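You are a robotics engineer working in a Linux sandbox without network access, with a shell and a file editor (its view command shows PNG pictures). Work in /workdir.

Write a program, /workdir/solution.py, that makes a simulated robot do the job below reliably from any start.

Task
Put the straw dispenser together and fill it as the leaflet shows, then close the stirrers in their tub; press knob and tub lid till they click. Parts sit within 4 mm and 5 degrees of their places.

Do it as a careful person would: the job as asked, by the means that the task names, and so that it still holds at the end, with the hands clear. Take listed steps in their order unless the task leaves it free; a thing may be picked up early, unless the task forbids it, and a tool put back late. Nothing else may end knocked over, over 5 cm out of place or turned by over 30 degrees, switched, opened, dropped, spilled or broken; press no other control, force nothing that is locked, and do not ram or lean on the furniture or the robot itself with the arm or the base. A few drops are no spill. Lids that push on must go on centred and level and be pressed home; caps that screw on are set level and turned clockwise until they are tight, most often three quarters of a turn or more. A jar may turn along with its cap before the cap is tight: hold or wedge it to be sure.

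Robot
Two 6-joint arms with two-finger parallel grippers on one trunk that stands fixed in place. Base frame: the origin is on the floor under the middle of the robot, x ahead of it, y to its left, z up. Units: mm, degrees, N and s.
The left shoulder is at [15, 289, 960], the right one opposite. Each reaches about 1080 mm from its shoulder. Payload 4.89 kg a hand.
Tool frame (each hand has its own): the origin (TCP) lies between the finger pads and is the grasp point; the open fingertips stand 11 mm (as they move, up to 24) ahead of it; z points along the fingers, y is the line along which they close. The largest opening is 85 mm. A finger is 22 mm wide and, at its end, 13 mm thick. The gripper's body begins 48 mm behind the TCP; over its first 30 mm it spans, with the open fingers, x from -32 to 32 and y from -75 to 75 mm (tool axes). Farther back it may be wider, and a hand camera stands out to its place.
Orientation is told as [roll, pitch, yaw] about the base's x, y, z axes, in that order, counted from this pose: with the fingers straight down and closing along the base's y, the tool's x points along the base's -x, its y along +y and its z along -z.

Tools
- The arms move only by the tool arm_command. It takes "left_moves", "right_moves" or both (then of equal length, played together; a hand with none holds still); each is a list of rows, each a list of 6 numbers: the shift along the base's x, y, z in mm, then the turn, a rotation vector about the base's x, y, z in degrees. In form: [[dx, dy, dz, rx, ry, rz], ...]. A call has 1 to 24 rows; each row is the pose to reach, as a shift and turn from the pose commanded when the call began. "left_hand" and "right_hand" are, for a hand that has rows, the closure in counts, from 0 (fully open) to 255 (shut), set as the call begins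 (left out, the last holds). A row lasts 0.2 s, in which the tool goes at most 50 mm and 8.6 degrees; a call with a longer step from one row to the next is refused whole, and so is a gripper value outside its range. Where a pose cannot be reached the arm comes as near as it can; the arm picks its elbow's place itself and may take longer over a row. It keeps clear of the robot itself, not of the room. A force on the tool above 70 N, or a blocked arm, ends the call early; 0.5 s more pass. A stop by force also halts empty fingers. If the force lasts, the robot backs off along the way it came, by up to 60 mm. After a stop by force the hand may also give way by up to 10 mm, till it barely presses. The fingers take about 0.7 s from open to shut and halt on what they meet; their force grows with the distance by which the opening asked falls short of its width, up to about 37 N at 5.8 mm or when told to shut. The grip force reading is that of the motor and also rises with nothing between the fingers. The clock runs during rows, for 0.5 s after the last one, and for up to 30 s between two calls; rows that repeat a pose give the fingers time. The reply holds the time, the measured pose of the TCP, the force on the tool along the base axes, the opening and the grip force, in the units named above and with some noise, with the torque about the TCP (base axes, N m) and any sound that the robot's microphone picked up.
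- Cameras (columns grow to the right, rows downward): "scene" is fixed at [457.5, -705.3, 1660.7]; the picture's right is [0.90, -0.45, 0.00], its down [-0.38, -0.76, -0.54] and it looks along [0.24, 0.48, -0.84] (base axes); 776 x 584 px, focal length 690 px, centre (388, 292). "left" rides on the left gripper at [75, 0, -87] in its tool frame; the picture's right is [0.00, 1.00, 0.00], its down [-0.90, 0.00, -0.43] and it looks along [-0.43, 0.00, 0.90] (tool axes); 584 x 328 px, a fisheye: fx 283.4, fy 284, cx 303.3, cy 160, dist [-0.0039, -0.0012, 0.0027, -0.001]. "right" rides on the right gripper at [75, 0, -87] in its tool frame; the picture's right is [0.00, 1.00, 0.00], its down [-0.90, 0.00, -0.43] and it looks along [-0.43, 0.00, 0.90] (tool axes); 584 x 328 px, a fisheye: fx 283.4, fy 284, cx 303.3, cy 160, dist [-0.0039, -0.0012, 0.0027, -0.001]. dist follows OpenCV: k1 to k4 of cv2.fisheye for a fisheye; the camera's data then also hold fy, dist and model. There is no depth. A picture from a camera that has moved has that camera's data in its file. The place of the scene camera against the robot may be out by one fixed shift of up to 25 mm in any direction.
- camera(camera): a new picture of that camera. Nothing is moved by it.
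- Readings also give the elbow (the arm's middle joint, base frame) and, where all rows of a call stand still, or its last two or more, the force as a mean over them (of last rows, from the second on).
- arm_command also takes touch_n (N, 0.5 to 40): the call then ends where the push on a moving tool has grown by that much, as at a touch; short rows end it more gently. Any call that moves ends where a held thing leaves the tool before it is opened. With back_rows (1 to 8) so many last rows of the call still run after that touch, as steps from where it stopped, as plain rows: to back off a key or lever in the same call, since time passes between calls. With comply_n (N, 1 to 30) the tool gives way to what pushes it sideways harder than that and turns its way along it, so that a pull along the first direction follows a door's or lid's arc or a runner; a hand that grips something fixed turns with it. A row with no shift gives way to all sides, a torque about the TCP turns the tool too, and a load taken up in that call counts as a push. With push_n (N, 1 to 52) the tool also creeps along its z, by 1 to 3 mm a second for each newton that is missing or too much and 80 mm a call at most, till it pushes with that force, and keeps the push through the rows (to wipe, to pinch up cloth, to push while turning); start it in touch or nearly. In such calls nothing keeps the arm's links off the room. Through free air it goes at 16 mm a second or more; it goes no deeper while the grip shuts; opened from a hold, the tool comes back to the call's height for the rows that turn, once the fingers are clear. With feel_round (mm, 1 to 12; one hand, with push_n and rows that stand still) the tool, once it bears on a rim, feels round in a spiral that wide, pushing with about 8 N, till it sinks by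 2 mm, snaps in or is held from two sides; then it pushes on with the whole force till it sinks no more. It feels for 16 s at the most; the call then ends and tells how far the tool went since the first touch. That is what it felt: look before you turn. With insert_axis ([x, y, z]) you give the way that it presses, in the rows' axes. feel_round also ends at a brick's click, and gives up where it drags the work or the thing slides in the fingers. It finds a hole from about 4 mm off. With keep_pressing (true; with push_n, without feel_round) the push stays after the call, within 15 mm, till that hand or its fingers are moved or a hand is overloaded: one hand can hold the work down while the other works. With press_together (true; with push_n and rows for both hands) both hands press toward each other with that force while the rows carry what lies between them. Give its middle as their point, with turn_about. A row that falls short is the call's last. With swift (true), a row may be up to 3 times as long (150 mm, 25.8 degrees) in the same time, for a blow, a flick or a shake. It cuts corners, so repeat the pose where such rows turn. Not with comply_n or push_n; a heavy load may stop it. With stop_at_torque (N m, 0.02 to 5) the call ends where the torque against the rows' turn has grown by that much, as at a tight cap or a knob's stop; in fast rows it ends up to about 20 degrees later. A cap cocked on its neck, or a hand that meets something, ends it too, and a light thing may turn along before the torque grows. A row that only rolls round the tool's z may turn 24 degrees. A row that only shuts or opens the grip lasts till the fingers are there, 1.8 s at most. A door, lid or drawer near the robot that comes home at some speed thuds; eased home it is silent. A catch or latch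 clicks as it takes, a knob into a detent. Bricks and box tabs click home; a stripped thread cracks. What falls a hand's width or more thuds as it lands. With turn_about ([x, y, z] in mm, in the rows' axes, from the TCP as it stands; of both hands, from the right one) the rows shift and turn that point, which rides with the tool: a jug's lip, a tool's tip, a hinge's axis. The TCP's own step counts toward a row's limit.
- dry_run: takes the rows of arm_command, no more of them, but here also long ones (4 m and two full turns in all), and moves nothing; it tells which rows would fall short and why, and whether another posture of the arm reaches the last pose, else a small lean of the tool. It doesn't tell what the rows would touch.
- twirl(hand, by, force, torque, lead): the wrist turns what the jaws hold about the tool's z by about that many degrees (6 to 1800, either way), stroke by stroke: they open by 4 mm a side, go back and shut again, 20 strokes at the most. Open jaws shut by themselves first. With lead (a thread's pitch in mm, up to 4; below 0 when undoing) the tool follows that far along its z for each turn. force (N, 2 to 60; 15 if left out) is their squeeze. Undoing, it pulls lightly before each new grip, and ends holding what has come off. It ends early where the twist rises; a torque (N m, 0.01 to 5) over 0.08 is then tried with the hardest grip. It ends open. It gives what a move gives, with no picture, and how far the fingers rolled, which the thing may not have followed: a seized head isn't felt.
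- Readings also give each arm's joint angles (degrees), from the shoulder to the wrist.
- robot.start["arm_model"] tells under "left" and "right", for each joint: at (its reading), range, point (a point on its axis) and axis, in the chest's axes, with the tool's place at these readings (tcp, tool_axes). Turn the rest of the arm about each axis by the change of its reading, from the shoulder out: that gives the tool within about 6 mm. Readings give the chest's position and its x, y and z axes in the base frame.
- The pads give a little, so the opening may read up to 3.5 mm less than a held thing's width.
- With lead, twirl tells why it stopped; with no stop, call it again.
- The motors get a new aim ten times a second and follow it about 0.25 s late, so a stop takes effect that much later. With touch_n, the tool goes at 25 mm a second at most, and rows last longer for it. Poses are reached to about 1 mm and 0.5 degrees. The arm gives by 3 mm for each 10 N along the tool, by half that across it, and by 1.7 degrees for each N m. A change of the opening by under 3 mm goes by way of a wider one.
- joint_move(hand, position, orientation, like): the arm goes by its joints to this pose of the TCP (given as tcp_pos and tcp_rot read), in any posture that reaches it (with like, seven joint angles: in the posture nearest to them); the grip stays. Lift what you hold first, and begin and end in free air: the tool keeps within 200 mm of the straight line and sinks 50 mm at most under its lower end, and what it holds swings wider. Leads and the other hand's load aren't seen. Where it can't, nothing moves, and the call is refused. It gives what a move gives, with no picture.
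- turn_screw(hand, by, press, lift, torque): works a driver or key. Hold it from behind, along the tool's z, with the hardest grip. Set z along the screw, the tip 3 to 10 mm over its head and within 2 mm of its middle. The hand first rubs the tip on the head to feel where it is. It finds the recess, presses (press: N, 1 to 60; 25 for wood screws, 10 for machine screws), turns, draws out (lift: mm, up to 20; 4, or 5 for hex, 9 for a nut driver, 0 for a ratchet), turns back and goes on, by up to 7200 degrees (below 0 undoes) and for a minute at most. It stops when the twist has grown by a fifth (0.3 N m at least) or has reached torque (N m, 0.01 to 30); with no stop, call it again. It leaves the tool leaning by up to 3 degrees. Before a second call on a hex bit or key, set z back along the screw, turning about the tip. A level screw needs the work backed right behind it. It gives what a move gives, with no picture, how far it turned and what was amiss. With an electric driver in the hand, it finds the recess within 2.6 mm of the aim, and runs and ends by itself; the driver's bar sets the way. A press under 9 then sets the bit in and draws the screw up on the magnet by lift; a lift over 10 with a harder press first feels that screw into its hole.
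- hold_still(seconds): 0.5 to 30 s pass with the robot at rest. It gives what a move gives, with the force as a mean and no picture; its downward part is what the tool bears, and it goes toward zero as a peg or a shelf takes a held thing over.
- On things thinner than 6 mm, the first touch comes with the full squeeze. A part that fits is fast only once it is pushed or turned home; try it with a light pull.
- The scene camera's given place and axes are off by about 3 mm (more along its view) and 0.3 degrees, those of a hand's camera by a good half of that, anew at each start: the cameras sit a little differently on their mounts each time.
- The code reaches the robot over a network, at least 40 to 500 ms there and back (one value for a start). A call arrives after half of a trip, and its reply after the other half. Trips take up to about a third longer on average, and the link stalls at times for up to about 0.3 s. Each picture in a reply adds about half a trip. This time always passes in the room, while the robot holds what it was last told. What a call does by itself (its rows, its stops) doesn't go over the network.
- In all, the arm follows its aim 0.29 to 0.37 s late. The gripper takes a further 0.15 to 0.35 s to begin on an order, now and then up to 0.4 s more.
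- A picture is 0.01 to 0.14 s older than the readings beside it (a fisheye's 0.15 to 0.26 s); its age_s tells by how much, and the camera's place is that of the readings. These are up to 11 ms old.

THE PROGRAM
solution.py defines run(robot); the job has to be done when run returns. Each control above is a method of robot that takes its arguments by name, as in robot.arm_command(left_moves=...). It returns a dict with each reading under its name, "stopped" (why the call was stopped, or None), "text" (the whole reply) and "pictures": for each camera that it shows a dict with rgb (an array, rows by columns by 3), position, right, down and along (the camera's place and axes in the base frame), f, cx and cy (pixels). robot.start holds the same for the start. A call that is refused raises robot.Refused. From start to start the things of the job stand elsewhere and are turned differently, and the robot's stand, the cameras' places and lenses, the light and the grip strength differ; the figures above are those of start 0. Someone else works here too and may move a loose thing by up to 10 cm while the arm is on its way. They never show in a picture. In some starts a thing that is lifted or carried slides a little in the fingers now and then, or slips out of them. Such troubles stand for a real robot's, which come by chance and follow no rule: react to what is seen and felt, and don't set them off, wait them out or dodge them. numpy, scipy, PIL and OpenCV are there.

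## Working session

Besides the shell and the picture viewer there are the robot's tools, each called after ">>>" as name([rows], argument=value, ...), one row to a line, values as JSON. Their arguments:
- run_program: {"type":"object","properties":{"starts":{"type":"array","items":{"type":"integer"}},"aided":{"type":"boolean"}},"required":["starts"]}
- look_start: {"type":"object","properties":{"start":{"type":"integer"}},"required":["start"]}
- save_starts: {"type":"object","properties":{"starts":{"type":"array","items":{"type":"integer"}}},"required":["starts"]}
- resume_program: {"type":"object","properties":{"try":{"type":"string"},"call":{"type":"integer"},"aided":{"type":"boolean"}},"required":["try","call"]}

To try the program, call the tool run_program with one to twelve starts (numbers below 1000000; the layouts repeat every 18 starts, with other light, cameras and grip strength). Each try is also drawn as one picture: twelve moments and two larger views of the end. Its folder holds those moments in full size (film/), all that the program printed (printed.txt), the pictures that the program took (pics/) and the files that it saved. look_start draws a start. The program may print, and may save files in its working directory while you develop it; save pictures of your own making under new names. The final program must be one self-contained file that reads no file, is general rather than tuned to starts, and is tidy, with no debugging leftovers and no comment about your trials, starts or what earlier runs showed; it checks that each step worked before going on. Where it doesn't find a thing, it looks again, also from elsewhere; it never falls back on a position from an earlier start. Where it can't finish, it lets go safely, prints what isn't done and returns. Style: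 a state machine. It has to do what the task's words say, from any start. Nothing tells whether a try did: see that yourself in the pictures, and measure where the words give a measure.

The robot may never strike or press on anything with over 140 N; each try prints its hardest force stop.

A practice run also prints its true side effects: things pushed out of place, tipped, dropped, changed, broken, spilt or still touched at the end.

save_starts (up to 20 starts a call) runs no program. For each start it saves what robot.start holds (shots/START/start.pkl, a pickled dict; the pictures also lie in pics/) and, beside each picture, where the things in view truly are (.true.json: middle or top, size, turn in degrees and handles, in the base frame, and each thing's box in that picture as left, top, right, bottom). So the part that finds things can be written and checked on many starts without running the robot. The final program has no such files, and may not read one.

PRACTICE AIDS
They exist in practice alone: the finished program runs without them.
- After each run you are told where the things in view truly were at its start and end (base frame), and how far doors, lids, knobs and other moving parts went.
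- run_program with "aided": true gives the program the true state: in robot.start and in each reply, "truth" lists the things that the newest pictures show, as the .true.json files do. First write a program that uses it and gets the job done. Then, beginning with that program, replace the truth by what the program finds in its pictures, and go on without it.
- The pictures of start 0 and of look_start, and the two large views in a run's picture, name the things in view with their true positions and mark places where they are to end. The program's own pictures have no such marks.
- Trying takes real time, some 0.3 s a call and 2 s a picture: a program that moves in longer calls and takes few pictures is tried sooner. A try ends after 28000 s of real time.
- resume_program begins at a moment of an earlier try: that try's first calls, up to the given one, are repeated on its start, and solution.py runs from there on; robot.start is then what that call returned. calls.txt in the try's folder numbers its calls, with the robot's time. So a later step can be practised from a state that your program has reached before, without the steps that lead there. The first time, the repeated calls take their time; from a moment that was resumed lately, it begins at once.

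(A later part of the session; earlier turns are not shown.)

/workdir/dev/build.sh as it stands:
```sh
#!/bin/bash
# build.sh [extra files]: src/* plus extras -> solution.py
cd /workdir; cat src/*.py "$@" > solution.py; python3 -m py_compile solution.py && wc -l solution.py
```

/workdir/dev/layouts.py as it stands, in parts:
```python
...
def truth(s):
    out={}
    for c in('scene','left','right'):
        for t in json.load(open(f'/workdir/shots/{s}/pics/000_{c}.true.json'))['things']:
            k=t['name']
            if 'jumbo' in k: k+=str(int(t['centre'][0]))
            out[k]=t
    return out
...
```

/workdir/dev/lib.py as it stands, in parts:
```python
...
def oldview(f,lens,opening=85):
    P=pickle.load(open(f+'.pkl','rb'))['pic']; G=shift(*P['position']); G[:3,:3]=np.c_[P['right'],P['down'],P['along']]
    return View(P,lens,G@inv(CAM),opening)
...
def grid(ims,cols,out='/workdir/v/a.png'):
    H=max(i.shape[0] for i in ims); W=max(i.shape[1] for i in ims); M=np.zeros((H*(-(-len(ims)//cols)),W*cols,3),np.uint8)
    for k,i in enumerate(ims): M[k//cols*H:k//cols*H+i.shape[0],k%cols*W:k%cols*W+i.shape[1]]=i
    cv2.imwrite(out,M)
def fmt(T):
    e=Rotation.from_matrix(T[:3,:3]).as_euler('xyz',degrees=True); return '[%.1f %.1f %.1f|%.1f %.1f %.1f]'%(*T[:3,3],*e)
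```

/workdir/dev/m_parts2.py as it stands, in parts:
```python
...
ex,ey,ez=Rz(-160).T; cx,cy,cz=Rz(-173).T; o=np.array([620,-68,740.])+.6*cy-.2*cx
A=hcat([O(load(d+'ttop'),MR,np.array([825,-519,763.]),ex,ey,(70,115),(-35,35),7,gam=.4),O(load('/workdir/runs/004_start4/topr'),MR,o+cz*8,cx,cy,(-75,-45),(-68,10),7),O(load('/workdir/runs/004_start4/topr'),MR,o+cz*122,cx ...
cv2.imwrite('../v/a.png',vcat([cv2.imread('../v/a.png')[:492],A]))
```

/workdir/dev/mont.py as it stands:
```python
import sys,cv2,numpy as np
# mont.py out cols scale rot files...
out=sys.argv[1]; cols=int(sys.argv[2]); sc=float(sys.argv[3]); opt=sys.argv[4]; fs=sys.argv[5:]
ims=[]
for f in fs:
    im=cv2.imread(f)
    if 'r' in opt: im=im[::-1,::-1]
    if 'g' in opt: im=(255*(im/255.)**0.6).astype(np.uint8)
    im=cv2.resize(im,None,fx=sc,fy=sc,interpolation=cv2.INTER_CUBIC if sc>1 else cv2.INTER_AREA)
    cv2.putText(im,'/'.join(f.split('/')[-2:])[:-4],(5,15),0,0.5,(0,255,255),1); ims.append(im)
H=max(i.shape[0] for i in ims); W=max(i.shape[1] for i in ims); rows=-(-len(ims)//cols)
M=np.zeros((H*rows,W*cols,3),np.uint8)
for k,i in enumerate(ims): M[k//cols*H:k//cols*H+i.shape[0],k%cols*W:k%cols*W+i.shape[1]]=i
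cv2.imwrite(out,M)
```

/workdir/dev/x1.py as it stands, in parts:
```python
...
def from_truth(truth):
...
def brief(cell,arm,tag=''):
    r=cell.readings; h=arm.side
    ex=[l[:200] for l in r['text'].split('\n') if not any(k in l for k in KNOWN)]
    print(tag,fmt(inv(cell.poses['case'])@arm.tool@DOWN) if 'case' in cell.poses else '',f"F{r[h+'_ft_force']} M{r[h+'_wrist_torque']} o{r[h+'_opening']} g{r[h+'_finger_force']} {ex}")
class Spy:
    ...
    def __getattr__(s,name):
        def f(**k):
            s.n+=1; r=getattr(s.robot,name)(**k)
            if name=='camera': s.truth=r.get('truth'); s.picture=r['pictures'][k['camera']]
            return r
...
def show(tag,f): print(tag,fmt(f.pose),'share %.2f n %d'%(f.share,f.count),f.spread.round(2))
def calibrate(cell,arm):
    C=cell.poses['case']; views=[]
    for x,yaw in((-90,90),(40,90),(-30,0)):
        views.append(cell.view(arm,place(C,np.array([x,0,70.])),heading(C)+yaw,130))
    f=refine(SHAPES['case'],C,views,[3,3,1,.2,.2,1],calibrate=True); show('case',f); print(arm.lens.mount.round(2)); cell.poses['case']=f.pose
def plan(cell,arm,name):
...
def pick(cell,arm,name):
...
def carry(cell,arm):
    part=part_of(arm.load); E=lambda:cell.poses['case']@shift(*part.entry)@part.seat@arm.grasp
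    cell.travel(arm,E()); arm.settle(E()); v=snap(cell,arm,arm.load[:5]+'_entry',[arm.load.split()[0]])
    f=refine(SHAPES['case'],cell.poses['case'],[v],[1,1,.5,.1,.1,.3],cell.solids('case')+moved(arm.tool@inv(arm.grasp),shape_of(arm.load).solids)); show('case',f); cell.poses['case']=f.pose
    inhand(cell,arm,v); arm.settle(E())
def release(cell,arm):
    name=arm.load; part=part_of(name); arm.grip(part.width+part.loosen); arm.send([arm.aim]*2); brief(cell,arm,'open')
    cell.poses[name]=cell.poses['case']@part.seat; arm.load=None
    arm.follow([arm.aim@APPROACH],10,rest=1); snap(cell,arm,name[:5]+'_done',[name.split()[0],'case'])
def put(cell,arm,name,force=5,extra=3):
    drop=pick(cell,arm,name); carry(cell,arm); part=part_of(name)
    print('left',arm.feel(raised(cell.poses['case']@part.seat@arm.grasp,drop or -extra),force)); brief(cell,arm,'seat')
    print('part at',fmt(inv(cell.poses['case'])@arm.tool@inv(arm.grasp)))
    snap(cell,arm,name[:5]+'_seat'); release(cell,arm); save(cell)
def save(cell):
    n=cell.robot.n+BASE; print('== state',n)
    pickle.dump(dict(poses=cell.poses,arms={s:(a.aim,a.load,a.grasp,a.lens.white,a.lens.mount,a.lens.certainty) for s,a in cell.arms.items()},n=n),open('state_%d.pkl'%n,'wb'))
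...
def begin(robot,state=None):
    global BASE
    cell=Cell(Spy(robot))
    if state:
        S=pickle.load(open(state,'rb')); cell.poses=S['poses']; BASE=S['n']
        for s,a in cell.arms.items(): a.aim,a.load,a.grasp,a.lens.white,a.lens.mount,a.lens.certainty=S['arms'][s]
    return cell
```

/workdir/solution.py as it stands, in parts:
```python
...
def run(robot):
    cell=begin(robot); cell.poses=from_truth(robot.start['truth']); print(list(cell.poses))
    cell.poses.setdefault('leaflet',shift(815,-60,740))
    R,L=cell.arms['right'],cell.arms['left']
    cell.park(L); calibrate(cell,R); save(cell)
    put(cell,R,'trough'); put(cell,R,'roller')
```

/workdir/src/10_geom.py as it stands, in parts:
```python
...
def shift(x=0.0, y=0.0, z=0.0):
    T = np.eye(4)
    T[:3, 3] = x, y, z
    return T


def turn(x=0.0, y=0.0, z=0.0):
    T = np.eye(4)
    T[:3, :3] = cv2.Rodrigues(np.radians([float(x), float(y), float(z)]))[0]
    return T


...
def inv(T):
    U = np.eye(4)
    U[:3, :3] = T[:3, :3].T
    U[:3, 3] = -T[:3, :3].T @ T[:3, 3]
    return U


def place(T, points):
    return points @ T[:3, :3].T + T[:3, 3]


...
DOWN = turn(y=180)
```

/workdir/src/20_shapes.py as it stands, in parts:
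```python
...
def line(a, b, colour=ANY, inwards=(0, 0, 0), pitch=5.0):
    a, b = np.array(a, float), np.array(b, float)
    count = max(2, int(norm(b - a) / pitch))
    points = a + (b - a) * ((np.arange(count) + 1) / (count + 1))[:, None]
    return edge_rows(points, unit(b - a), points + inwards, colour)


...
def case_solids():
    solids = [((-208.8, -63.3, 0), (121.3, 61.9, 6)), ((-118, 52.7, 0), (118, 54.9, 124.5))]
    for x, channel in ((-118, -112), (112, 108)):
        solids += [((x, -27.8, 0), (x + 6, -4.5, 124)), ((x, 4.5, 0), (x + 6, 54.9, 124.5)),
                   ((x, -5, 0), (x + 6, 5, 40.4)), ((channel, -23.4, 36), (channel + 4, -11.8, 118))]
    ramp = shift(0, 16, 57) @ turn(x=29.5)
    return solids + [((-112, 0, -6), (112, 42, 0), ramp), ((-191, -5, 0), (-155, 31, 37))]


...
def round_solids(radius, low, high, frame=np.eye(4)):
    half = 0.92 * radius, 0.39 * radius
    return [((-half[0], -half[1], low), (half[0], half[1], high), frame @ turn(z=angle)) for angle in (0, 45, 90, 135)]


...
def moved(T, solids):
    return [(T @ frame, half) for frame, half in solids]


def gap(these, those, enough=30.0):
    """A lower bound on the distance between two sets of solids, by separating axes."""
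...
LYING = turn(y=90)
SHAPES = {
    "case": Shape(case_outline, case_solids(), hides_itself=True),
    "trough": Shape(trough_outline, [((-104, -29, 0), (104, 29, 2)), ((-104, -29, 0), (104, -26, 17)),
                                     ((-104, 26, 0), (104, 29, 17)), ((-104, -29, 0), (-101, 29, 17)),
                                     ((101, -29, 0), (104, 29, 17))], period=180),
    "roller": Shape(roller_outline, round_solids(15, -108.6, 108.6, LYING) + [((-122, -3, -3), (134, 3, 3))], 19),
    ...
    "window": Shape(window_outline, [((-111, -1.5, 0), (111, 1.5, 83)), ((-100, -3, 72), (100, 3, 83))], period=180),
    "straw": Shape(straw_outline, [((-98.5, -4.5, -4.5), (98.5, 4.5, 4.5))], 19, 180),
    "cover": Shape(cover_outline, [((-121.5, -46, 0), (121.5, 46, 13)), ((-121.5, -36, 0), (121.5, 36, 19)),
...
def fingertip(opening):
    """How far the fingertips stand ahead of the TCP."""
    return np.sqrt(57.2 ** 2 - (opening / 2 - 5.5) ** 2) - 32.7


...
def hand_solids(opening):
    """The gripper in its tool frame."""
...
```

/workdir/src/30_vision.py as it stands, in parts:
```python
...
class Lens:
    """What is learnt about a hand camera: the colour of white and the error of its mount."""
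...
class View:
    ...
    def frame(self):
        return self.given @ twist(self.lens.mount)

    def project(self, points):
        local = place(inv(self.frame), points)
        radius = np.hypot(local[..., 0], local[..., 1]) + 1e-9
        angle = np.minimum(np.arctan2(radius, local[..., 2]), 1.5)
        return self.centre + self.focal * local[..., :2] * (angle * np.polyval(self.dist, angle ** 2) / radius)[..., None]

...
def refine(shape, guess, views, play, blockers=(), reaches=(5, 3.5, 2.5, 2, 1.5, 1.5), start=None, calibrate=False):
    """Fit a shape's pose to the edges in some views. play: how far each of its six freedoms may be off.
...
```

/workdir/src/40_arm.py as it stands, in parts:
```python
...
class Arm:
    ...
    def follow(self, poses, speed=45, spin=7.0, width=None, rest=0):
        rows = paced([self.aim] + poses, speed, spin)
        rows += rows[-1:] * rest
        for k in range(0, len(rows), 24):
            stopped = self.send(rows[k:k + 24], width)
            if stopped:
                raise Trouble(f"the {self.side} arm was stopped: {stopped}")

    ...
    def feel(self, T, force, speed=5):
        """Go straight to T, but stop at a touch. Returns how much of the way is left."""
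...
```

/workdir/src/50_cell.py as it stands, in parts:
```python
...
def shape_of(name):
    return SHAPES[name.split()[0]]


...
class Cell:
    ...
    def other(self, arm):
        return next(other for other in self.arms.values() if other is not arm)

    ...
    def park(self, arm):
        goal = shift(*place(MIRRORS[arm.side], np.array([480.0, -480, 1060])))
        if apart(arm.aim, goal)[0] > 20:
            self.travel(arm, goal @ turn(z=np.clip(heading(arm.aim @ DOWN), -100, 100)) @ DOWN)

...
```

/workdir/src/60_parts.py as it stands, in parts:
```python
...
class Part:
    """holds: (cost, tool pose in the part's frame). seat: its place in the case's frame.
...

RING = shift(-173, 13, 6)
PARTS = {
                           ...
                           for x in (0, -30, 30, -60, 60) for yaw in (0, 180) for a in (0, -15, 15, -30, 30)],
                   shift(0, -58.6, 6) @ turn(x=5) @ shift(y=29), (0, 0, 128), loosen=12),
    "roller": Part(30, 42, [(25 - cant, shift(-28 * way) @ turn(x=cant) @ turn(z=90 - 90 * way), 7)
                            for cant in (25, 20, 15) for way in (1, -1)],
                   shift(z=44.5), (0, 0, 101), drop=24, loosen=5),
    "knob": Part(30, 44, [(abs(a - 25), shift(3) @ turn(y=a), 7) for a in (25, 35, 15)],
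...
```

>>> run_program(starts=[15], aided=true)

```text
start 15: the program crashed; ended at 84 s after 52 calls; force stops 0; side effects: none; picture: runs/009_start15/film.png
truly, at the start (base frame, mm): dispenser case middle [691.0, -69.0, 802.0], turned -84.0 degrees; jumbo straw middle [634.0, -395.0, 767.0], turned -180.0 degrees; jumbo straw middle [603.0, -395.0, 767.0], turned -180.0 degrees; jumbo straw middle [572.0, -395.0, 767.0], turned -180.0 degrees; jumbo straw middle [541.0, -395.0, 767.0], turned -180.0 degrees; straw trough middle [845.0, -395.0, 754.0], turned 18.0 degrees; grooved roller middle [676.0, -395.0, 766.0], turned 0.0 degrees; dispenser window middle [640.0, 255.0, 790.0], turned -90.0 degrees; dispenser cover middle [730.0, 255.0, 771.0], turned -90.0 degrees; slim stirrer tub middle [508.0, 357.0, 807.0], turned -32.0 degrees; stirrer bundle middle [530.0, 255.0, 805.0], turned -90.0 degrees; roller knob middle [494.0, -395.0, 765.0], turned 0.0 degrees; slim tub lid middle [450.0, 163.0, 751.0], turned -89.0 degrees; straw parts board middle [625.0, -395.0, 753.0], turned -90.0 degrees; tub parts board middle [625.0, 255.0, 755.0], turned -90.0 degrees
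truly, at the end (base frame, mm): dispenser case middle [691.0, -69.0, 802.0], turned -84.0 degrees; jumbo straw middle [634.0, -395.0, 767.0], turned -180.0 degrees; jumbo straw middle [603.0, -395.0, 767.0], turned -180.0 degrees; jumbo straw middle [572.0, -395.0, 767.0], turned -180.0 degrees; jumbo straw middle [541.0, -395.0, 767.0], turned -180.0 degrees; straw trough middle [669.0, -115.0, 758.0], turned -83.0 degrees; grooved roller middle [676.0, -395.0, 766.0], turned 0.0 degrees; dispenser window middle [640.0, 255.0, 790.0], turned -90.0 degrees; dispenser cover middle [730.0, 255.0, 771.0], turned -90.0 degrees; slim stirrer tub middle [508.0, 357.0, 807.0], turned -32.0 degrees; stirrer bundle middle [530.0, 255.0, 805.0], turned -90.0 degrees; roller knob middle [494.0, -395.0, 765.0], turned 0.0 degrees; slim tub lid middle [450.0, 163.0, 751.0], turned -89.0 degrees; straw parts board middle [625.0, -395.0, 753.0], turned -90.0 degrees; scrap tray middle [685.0, 510.0, 755.0], turned -90.0 degrees; fresh cartridge middle [690.0, 718.0, 825.0], turned -90.0 degrees
'bundle', 'straw 1', 'straw 2', 'straw 3', 'board 1', 'board 2', 'straw 4', 'window', 'roller', 'case', 'cover', 'trough']
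case [696.7 -112.0 739.0|0.0 -0.0 -83.7] share 0.74 n 1335 [0.1 0.2 0.9 0.1 0.1 0.1]
[ 0.6  1.  -4.   0.1  0.1 -0. ]
== state 7
trough [844.2 -394.1 741.5|-1.5 2.5 18.3] share 0.80 n 192 [0.4 0.1 0.3 1.  0.5 0.1]
plan 16.0 [-0.0 -27.5 30.4|0.0 -0.0 0.0] 0
trough [844.3 -394.1 741.3|-0.7 2.7 18.5] share 0.82 n 262 [0.3 0.1 0.3 0.7 0.3 0.1]
left 1.2026467333958906
at [322.8 122.9 34.1|-0.7 2.5 102.2] F[0.1, 0.3, 2.0] M[0.04, 0.03, 0.0] o23.5 g0.1 ['t: 39.4']
gripped [322.8 122.8 34.0|-0.5 2.5 102.2] F[-0.2, 0.0, 3.3] M[0.07, 0.04, 0.04] o3.2 g15.3 ['t: 42.3']
lifted [322.6 122.0 68.3|-0.7 2.5 102.2] F[0.4, 0.0, -1.1] M[0.01, -0.02, -0.02] o2.8 g15.3 ['t: 44.2']
   T straw trough [296.5 114.3  47.9] 18.0 3 [774.0, 801.0]
inhand [0.0 -0.4 2.3|0.8 -0.9 0.4] share 0.78 n 36 [2.  0.5 0.9 1.4 0.7 0.3]
   T straw trough [ -0.2 -29.8 146. ] -84.0 4 [873.0, 896.0]
case [697.9 -112.2 738.6|0.0 -0.0 -83.8] share 0.79 n 138 [0.6 0.2 0.3 0.1 0.1 0.1]
inhand [-0.0 -0.2 -1.7|-0.3 0.2 -0.6] share 0.95 n 37 [2.  0.4 0.8 1.4 0.6 0.2]
left 3.6346934326878997
seat [0.9 -58.7 37.8|5.1 0.3 0.4] F[-0.6, -0.4, -1.3] M[-0.07, 0.0, -0.04] o2.8 g14.9 ['t: 72.2', "stopped in row 5 (right hand): the force on the tool changed by as much as was asked; the commanded pose now lies on the row's line, as far along as the tool got"]
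part at [0.4 -29.4 9.3|5.3 -0.1 0.2]
open [1.0 -58.6 37.9|5.1 0.3 0.4] F[-0.1, 0.5, 0.0] M[0.02, -0.01, -0.01] o14.9 g0.1 ['t: 75.0']
   T dispenser case [-43.7  -2.2  63.4] -84.0 0 [740.0, 865.0]
   T straw trough [ -0.3 -29.   19.4] -83.0 4 [748.0, 769.0]
== state 48
roller [676.1 -388.9 765.1|0.0 -0.0 -90.0] share 0.65 n 310 [0.4 0.1 0.3 0.5 0.3 0.1]
Traceback (most recent call last):
  File "solution.py", line 1010, in run
    put(cell,R,'trough'); put(cell,R,'roller')
                          ~~~^^^^^^^^^^^^^^^^^
  File "solution.py", line 990, in put
    drop=pick(cell,arm,name); carry(cell,arm); part=part_of(name)
  File "solution.py", line 966, in pick
    cost,hold,tw,drop=plan(cell,arm,name); print('plan',round(cost,1),fmt(hold@DOWN),drop)
    ^^^^^^^^^^^^^^^^^
ValueError: not enough values to unpack (expected 4, got 1)
```

```bash
cd /workdir && python3 dev/mont.py v/a.png 3 1.1 rg runs/009_start15/troug_{pre,held,entry,seat,done}.png runs/009_start15/pics/003_right.png; ls runs/009_start15/pics; cat runs/009_start15/pics/003_right.json | head -50
```

```text
000_left.json
000_left.png
000_right.json
000_right.png
000_scene.json
000_scene.png
004_right.json
004_right.png
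006_right.json
006_right.png
009_right.json
009_right.png
011_right.json
011_right.png
014_right.json
014_right.png
023_right.json
023_right.png
035_right.json
035_right.png
045_right.json
045_right.png
055_right.json
055_right.png
060_right.json
060_right.png
062_right.json
062_right.png
065_right.json
065_right.png[ WARN:0@0.131] global loadsave.cpp:275 findDecoder imread_('runs/009_start15/pics/003_right.png'): can't open/read file: check file path/integrity
Traceback (most recent call last):
  File "/workdir/dev/mont.py", line 7, in <module>
    if 'r' in opt: im=im[::-1,::-1]
                      ~~^^^^^^^^^^^
TypeError: 'NoneType' object is not subscriptable
cat: runs/009_start15/pics/003_right.json: No such file or directory
```

View /workdir/v/a.png

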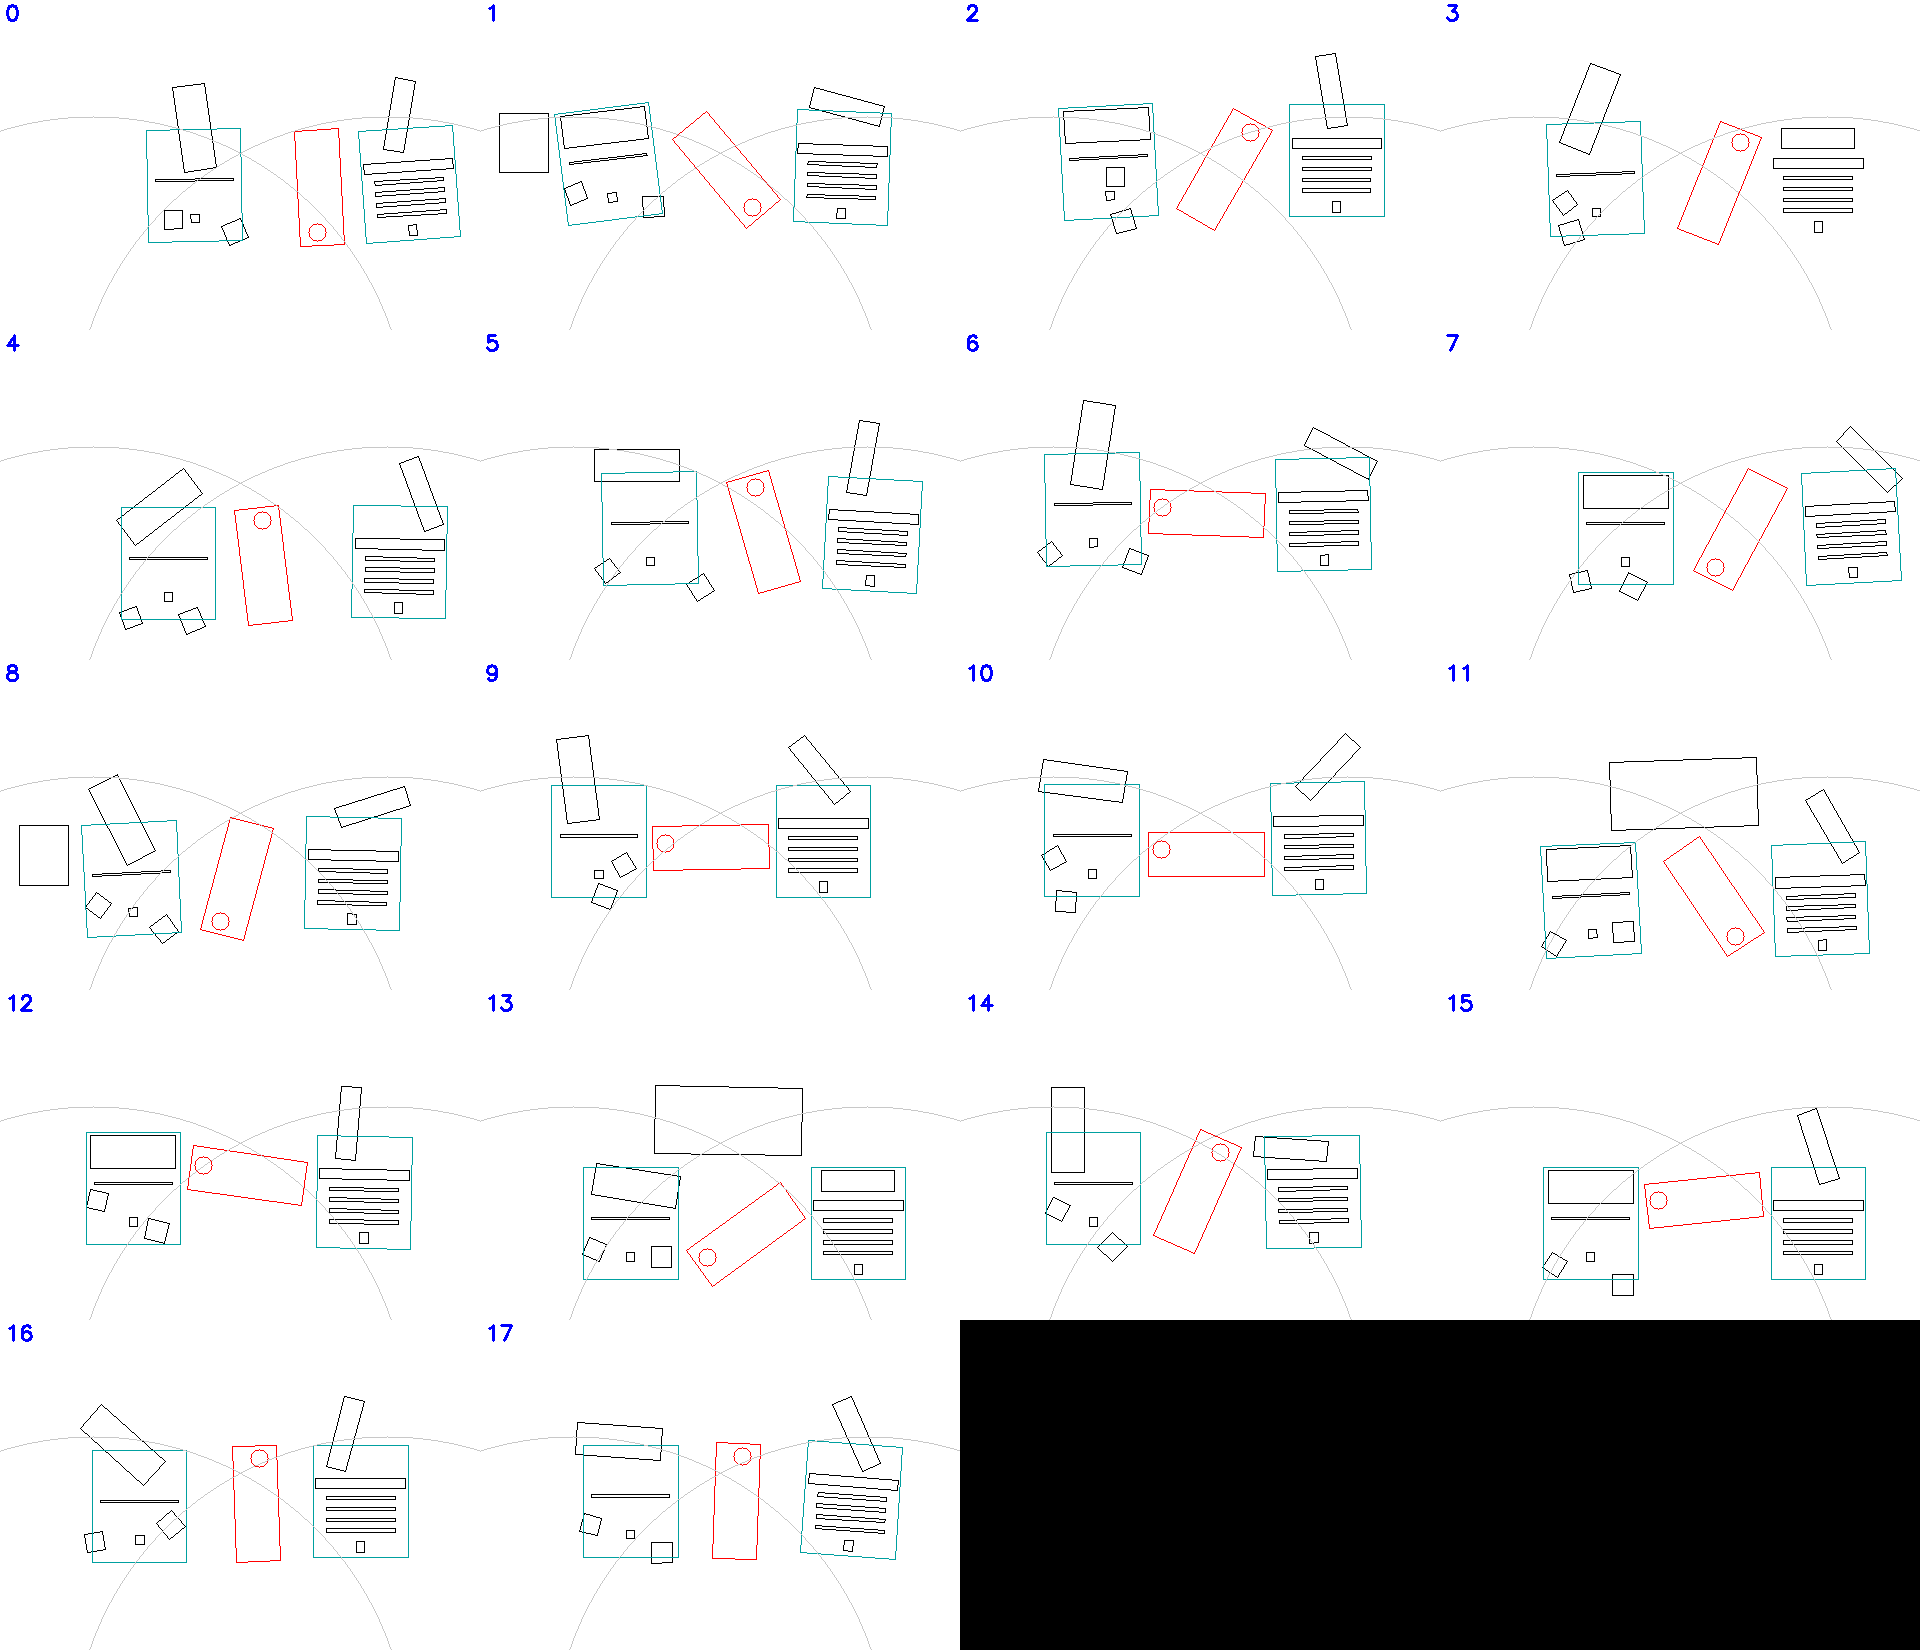

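```bash
cd /workdir && python3 dev/mont.py v/a.png 3 1.1 rg runs/009_start15/troug_{pre,held,entry,seat,done}.png runs/009_start15/pics/004_right.png; cat runs/009_start15/pics/004_right.json | tr -d ' \n'; echo; cat runs/009_start15/calls.txt | tail -3
```

```text
{"position":[628.0,-29.5,1026.7],"right":[-0.1042,0.9946,0.0019],"down":[0.8984,0.0932,0.4292],"along":[0.4267,0.0463,-0.9032],"f":283.4,"cx":303.3,"cy":160.0,"fy":284.0,"dist":[-0.0039,-0.0012,0.0027,-0.001],"model":"fisheye","age_s":0.161}
50 81.8 s camera
51 83.8 s arm_command
52 83.9 s camera
```

View /workdir/v/a.png

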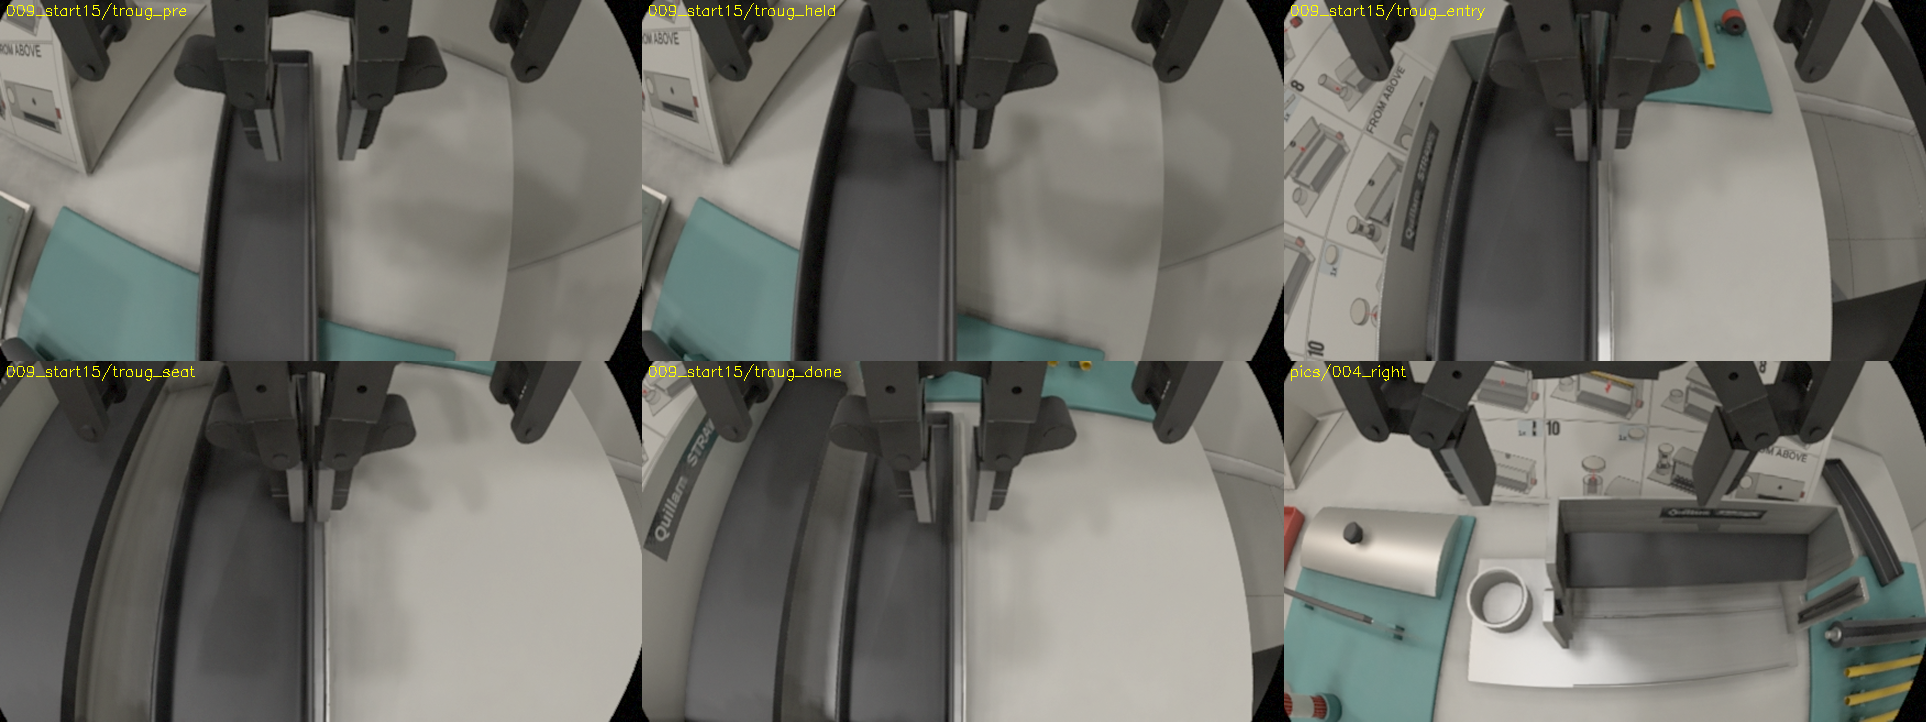

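```bash
cd /workdir && cat > /tmp/t.py <<'E'
exec(open('/workdir/dev/lib.py').read())
lens=Lens(); names='top top2 topk topr ink inr outk front frontk frontr'.split()
V={n:oldview('runs/004_start4/'+n,lens) for n in names}
C=shift(620,-68,740)@turn(z=-173)@shift(43.75,.7)
f=refine(SHAPES['case'],C,list(V.values()),[3,3,.3,.1,.1,1],calibrate=True); C=f.pose; print(fmt(C),lens.mount,f.share)
def ortho(v,o,u,w,ur,vr,s=8):
    U,W=np.meshgrid(np.arange(ur[0],ur[1],1/s),np.arange(vr[1],vr[0],-1/s))
    P=place(C,np.array(o,float)+U[...,None]*u+W[...,None]*w)
    im=cv2.remap(v.image,(v.project(P)-.5).astype(np.float32),None,cv2.INTER_CUBIC)[...,::-1]
    lo,hi=np.percentile(im,[1,99.5]); im=np.ascontiguousarray((np.clip((im-lo)/(hi-lo),0,1)*255).astype(np.uint8))
    for b in range(vr[0],vr[1],5):
        y=int((vr[1]-b)*s); cv2.line(im,(0,y),(8,y),(0,0,255)); cv2.putText(im,str(b),(10,y+4),0,.4,(0,0,255))
    return im
ims=[]
for n in 'top top2 topk ink inr front frontk frontr'.split():
    im=ortho(V[n],(0,0,8),X,Y,(-15,15) if n[:2]!='in' else ((70,100) if n=='ink' else (-100,-70)),(-75,20)); e=place(inv(C),V[n].frame[:3,3]); cv2.putText(im,n+str(e.round()),(30,20),0,.45,(255,0,0)); ims.append(im)
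grid(ims,8)
E
python3 /tmp/t.py
```

```text
[577.0 -74.7 740.0|0.0 0.0 -172.9] [ 1.11 -1.5  -0.42 -0.08 -0.24  0.22] 0.8366555714229769
```

View /workdir/v/a.png

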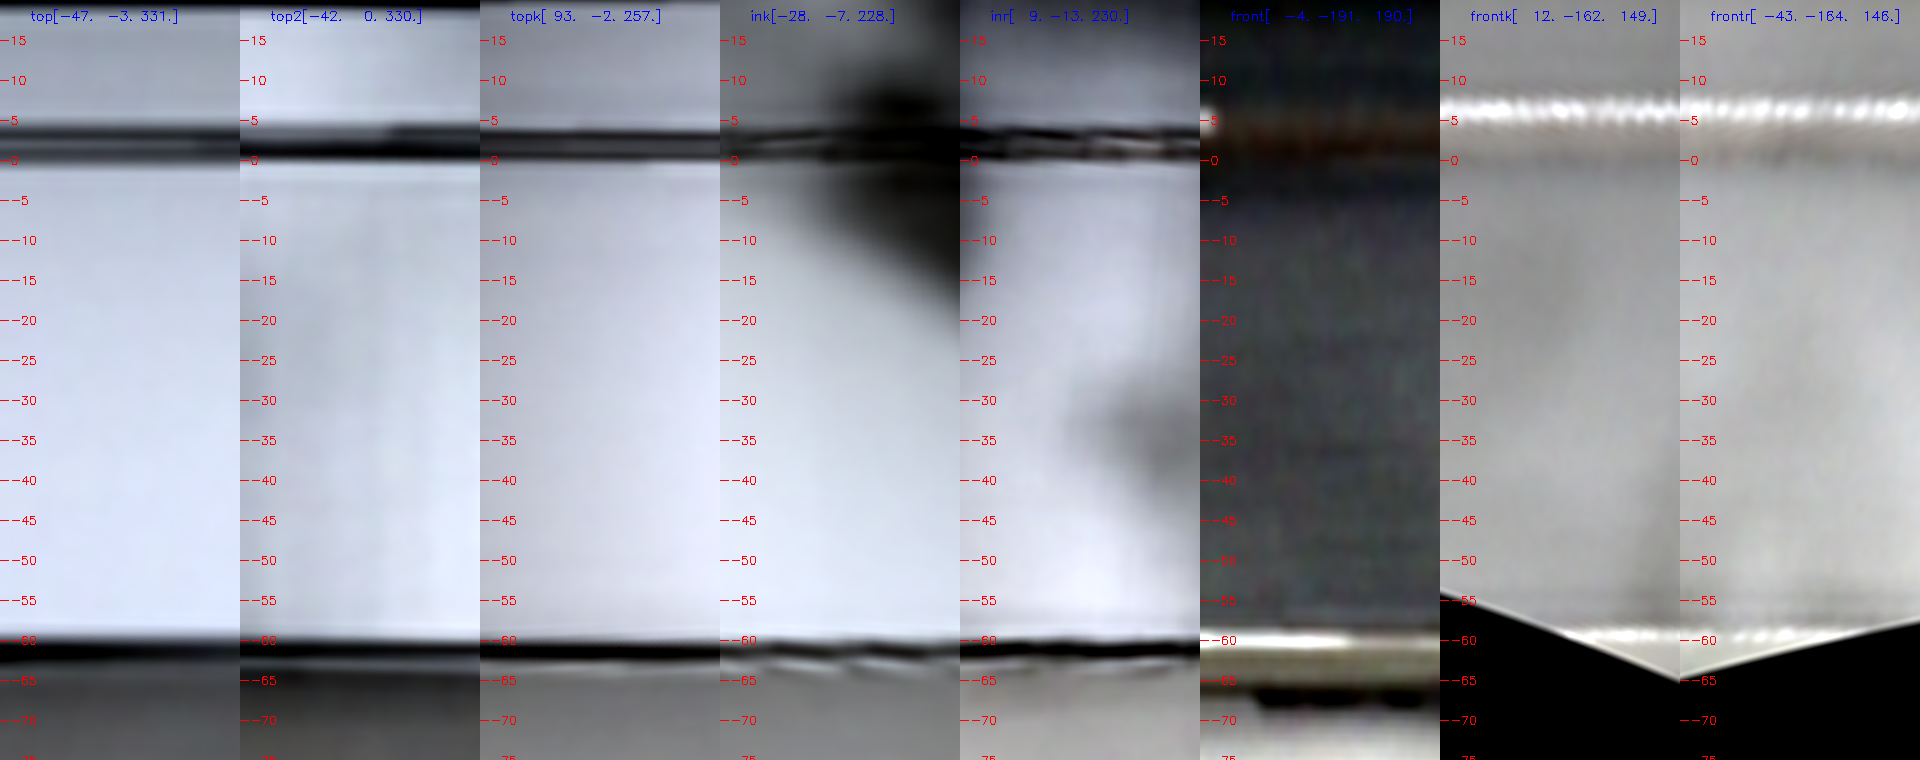

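```bash
cd /workdir && cat > /tmp/t.py <<'E'
exec(open('/workdir/dev/lib.py').read()); exec(open('/workdir/dev/x1.py').read())
sys.path.insert(0,'/workdir/dev'); from layouts import truth
P=from_truth(truth(15).values()); S=lambda *ns:[s for n in ns for s in moved(P[n],shape_of(n).solids)]
for depth in (5,7):
 for cant in (0,10,15,20,25,30):
    hold=shift(-28)@turn(x=cant)@DOWN@shift(z=depth-fingertip(30))
    H=moved(P['roller']@hold,hand_solids(42))
    print(depth,cant,'straw',np.round([gap([h],S('straw 4','straw 3','straw 2')) for h in H[:10]],1),'board',round(gap(H,S('board 1')),1))
    for drop in range(0,30):
        H=moved(P['case']@shift(z=44.5+drop)@hold,hand_solids(35)); g=[gap([h],S('case')) for h in H]
        if min(g)>1.5: print('    drop',drop,np.argmin(g)); break
E
python3 /tmp/t.py
```

```text
5 0 straw [30.  30.  30.  30.  30.  10.   3.5 30.  30.  30. ] board 14.8
    drop 24 0
5 10 straw [30.  30.  30.  30.  30.   8.6  2.1 22.7 30.  30. ] board 10.1
    drop 20 0
5 15 straw [30.  30.  30.  30.  30.   7.4  0.9 17.6 27.2 29.9] board 7.9
    drop 18 0
5 20 straw [30.  30.  30.  30.  30.   6.  -0.  12.3 19.5 25.9] board 5.7
    drop 15 0
5 25 straw [30.  30.  30.  30.  30.   4.4 -0.   8.  12.1 21.5] board 3.6
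    drop 13 0
5 30 straw [30.  30.  30.  30.  30.   2.5 -0.   4.8  7.7 18.1] board 1.6
    drop 11 0
7 0 straw [30.  30.  30.  30.  30.  10.   3.5 30.  30.  30. ] board 12.8
    drop 26 0
7 10 straw [30.  30.  30.  30.  30.   8.6  2.1 20.8 30.  30. ] board 8.2
    drop 22 0
7 15 straw [30.  30.  30.  30.  30.   7.4  0.9 15.7 25.3 28. ] board 5.9
    drop 20 0
7 20 straw [30.  30.  30.  30.  30.   6.  -0.  10.7 17.6 24. ] board 3.8
    drop 18 0
7 25 straw [30.  30.  30.  30.  30.   4.4 -0.   8.  12.1 20.1] board 1.8
    drop 15 0
7 30 straw [30.  30.  30.  30.  30.   2.5 -0.   4.8  7.7 16.2] board -0.0
    drop 13 0
```

```bash
cd /workdir && python3 - <<'E'
p='src/60_parts.py'; s=open(p).read()
s=s.replace('''Part(30, 42, [(25 - cant, shift(-28 * way) @ turn(x=cant) @ turn(z=90 - 90 * way), 7)
                            for cant in (25, 20, 15) for way in (1, -1)],
                   shift(z=44.5), (0, 0, 101), drop=24, loosen=5)''','''Part(30, 39, [(15 - cant, shift(-28 * way) @ turn(x=cant) @ turn(z=90 - 90 * way), 6)
                            for cant in (15, 8, 0) for way in (1, -1)],
                   shift(z=44.5), (0, 0, 101), drop=28, loosen=5)''')
s=s.replace("shift(0, -58.6, 6) @ turn(x=5)","shift(0, -57, 8) @ turn(x=5)").replace("RING = shift(-173, 13, 6)","RING = shift(-173, 13, 8)")
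open(p,'w').write(s)
p='src/20_shapes.py'; s=open(p).read()
s=s.replace("((-208.8, -63.3, 0), (121.3, 61.9, 6))","((-208.8, -63.3, 0), (121.3, 61.9, 8))")
s=s.replace("[((-98.5, -4.5, -4.5), (98.5, 4.5, 4.5))]","round_solids(5, -98.5, 98.5, LYING)")
open(p,'w').write(s)
p='dev/x1.py'; s=open(p).read()
s=s.replace("[3,3,1,.2,.2,1],calibrate","[3,3,.2,.1,.1,1],calibrate").replace("[1,1,.5,.1,.1,.3]","[1,1,.2,.05,.05,.3]")
s=s.replace('''    cell.poses[name]=cell.poses['case']@part.seat; arm.load=None
''','''    cell.poses[name]=cell.poses['case']@part.seat; arm.load=None
    if name=='trough':
        print('pull',arm.feel(shift(*-10*cell.poses['case'][:3,1])@arm.aim,2.5,1.5)); brief(cell,arm,'pulled'); arm.follow([shift(*4*cell.poses['case'][:3,1])@arm.aim],5,rest=1)
''')
s=s.replace("            if name=='camera'","            else: pass\n            if name=='camera'").replace("            else: pass\n","")
open(p,'w').write(s)
E
cat > dev/r1.py <<'E'
def run(robot):
    cell=begin(robot); cell.poses=from_truth(robot.start['truth'])
    cell.poses.setdefault('leaflet',shift(815,-60,740))
    R,L=cell.arms['right'],cell.arms['left']
    calibrate(cell,L); cell.park(L); calibrate(cell,R); save(cell)
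    put(cell,R,'trough'); put(cell,R,'roller')
    pick(cell,R,'knob'); save(cell)
E
cat > /tmp/t2.py <<'E'
s=open('/workdir/dev/x1.py').read()
s=s.replace("    cell.park(L)","")
s=s.replace("def calibrate(cell,arm):\n","def calibrate(cell,arm):\n    cell.park(cell.other(arm))\n")
open('/workdir/dev/x1.py','w').write(s)
E
python3 /tmp/t2.py; dev/build.sh dev/x1.py dev/r1.py
```

```text
1014 solution.py
```

>>> run_program(starts=[15], aided=true)

```text
start 15: the program ran to its end; ended at 176 s after 111 calls; force stops 0; side effects: station knob is still touched; picture: runs/010_start15/film.png
truly, at the start (base frame, mm): dispenser case middle [691.0, -69.0, 802.0], turned -84.0 degrees; jumbo straw middle [634.0, -395.0, 767.0], turned -180.0 degrees; jumbo straw middle [603.0, -395.0, 767.0], turned -180.0 degrees; jumbo straw middle [572.0, -395.0, 767.0], turned -180.0 degrees; jumbo straw middle [541.0, -395.0, 767.0], turned -180.0 degrees; straw trough middle [845.0, -395.0, 754.0], turned 18.0 degrees; grooved roller middle [676.0, -395.0, 766.0], turned 0.0 degrees; dispenser window middle [640.0, 255.0, 790.0], turned -90.0 degrees; dispenser cover middle [730.0, 255.0, 771.0], turned -90.0 degrees; slim stirrer tub middle [508.0, 357.0, 807.0], turned -32.0 degrees; stirrer bundle middle [530.0, 255.0, 805.0], turned -90.0 degrees; roller knob middle [494.0, -395.0, 765.0], turned 0.0 degrees; slim tub lid middle [450.0, 163.0, 751.0], turned -89.0 degrees; straw parts board middle [625.0, -395.0, 753.0], turned -90.0 degrees; tub parts board middle [625.0, 255.0, 755.0], turned -90.0 degrees
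truly, at the end (base frame, mm): dispenser case middle [691.0, -69.0, 802.0], turned -84.0 degrees; jumbo straw middle [629.0, -394.0, 767.0], turned 0.0 degrees; jumbo straw middle [598.0, -394.0, 767.0], turned 0.0 degrees; jumbo straw middle [567.0, -394.0, 767.0], turned 0.0 degrees; jumbo straw middle [518.0, -393.0, 753.0], turned 179.0 degrees; straw trough middle [666.0, -116.0, 756.0], turned 96.0 degrees; grooved roller middle [697.0, -118.0, 785.0], turned -174.0 degrees; dispenser window middle [640.0, 255.0, 790.0], turned -90.0 degrees; dispenser cover middle [730.0, 255.0, 771.0], turned -90.0 degrees; slim stirrer tub middle [508.0, 357.0, 807.0], turned -32.0 degrees; stirrer bundle middle [530.0, 255.0, 805.0], turned -90.0 degrees; roller knob middle [493.0, -393.0, 790.0], turned 0.0 degrees; slim tub lid middle [450.0, 163.0, 751.0], turned -89.0 degrees; straw parts board middle [622.0, -394.0, 753.0], turned -90.0 degrees; scrap tray middle [685.0, 510.0, 755.0], turned -90.0 degrees; fresh cartridge middle [690.0, 718.0, 825.0], turned -90.0 degrees
9 n 310 [0.4 0.1 0.3 0.5 0.3 0.1]
plan 56.7 [28.0 -4.6 17.1|-15.0 0.0 180.0] 20
roller [675.9 -388.0 766.1|-0.0 0.2 -89.9] share 0.75 n 428 [0.2 0.1 0.3 0.5 0.2 0.1]
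left 0.5867672365282565
at [299.4 -58.0 44.2|-14.6 -0.1 173.8] F[-0.8, 0.7, 0.8] M[0.01, -0.03, -0.01] o39.2 g0.0 ['t: 119.3']
gripped [299.5 -57.6 44.5|-14.7 -0.1 173.8] F[2.0, -0.9, 1.6] M[0.06, -0.03, 0.01] o29.6 g19.7 ['t: 122.1']
lifted [300.0 -58.0 79.2|-14.6 -0.1 173.8] F[-0.5, -0.5, -0.3] M[0.03, -0.02, 0.02] o29.6 g19.5 ['t: 124.0']
   T grooved roller [279.  -51.3  61.4] -1.0 90 [786.0, 817.0]
   T roller knob [ 259.4 -232.2   25.5] 0.0 90 [747.0, 783.0]
inhand [-0.2 0.4 -0.4|-0.0 0.3 0.1] share 0.89 n 61 [0.2 0.2 0.7 1.5 0.6 0.2]
   T grooved roller [  7.    1.3 147.2] 0.0 90 [870.0, 903.0]
   T roller knob [ 259.4 -232.2   25.5] 0.0 90 [747.0, 783.0]
case [697.0 -111.8 739.6|0.0 0.0 -83.9] share 0.74 n 129 [0.2 0.2 0.2 0.1 0.1 0.1]
inhand [-0.1 0.1 -2.6|0.0 -0.6 -0.2] share 0.96 n 64 [0.2 0.3 0.8 1.5 0.7 0.2]
left 57.28626052947415
seat [27.7 -4.4 142.7|-15.1 0.2 -179.4] F[-0.8, -0.9, -1.8] M[-0.08, 0.03, 0.19] o29.8 g19.5 ['t: 144.0', "stopped in row 8 (right hand): the force on the tool changed by as much as was asked; the commanded pose now lies on the row's line, as far along as the tool got"]
part at [-0.5 0.0 121.5|0.4 -0.5 0.6]
open [28.1 -4.4 142.7|-14.8 -0.2 179.8] F[0.3, 0.1, -0.6] M[0.0, 0.01, -0.03] o35.2 g0.0 ['t: 147.0']
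   T dispenser case [-43.2  -1.3  62.3] -84.0 0 [740.0, 865.0]
   T grooved roller [ 6.1 -0.6 45.4] -174.0 90 [764.0, 805.0]
   T roller knob [ 259.8 -232.1   25.8] 0.0 90 [747.0, 783.0]
== state 94
knob [493.2 -394.7 764.7|0.0 0.0 -89.9] share 0.91 n 170 [0.1 0.2 0.6 0.5 0.5 0.5]
plan 15.1 [10.1 0.0 15.1|0.0 25.0 0.0] 0
knob [493.6 -394.7 764.0|0.0 0.0 -89.9] share 0.91 n 256 [0.1 0.1 0.5 0.5 0.4 0.3]
left 0.22045337215053068
at [269.9 -233.2 40.0|-0.1 25.1 -5.9] F[0.3, -0.7, -1.0] M[0.01, -0.02, 0.02] o44.5 g0.6 ['t: 171.1', "stopped in row 12 (right hand): the force on the tool changed by as much as was asked; the commanded pose now lies on the row's line, as far along as the tool got"]
gripped [270.8 -232.9 40.8|-0.0 25.1 -5.9] F[-0.7, -1.5, 3.7] M[0.01, -0.28, 0.02] o38.9 g19.8 ['t: 173.8']
lifted [269.9 -233.8 75.1|-0.1 25.1 -6.0] F[-0.1, -0.1, -0.4] M[0.02, 0.0, 0.01] o29.4 g19.7 ['t: 175.7']
   T roller knob [ 257.7 -232.9   50.7] 0.0 90 [773.0, 808.0]
inhand [-0.7 0.0 -3.9|0.0 -1.8 -0.1] share 0.85 n 47 [0.2 0.9 1.1 1.5 0.6 0.6]
== state 111
```

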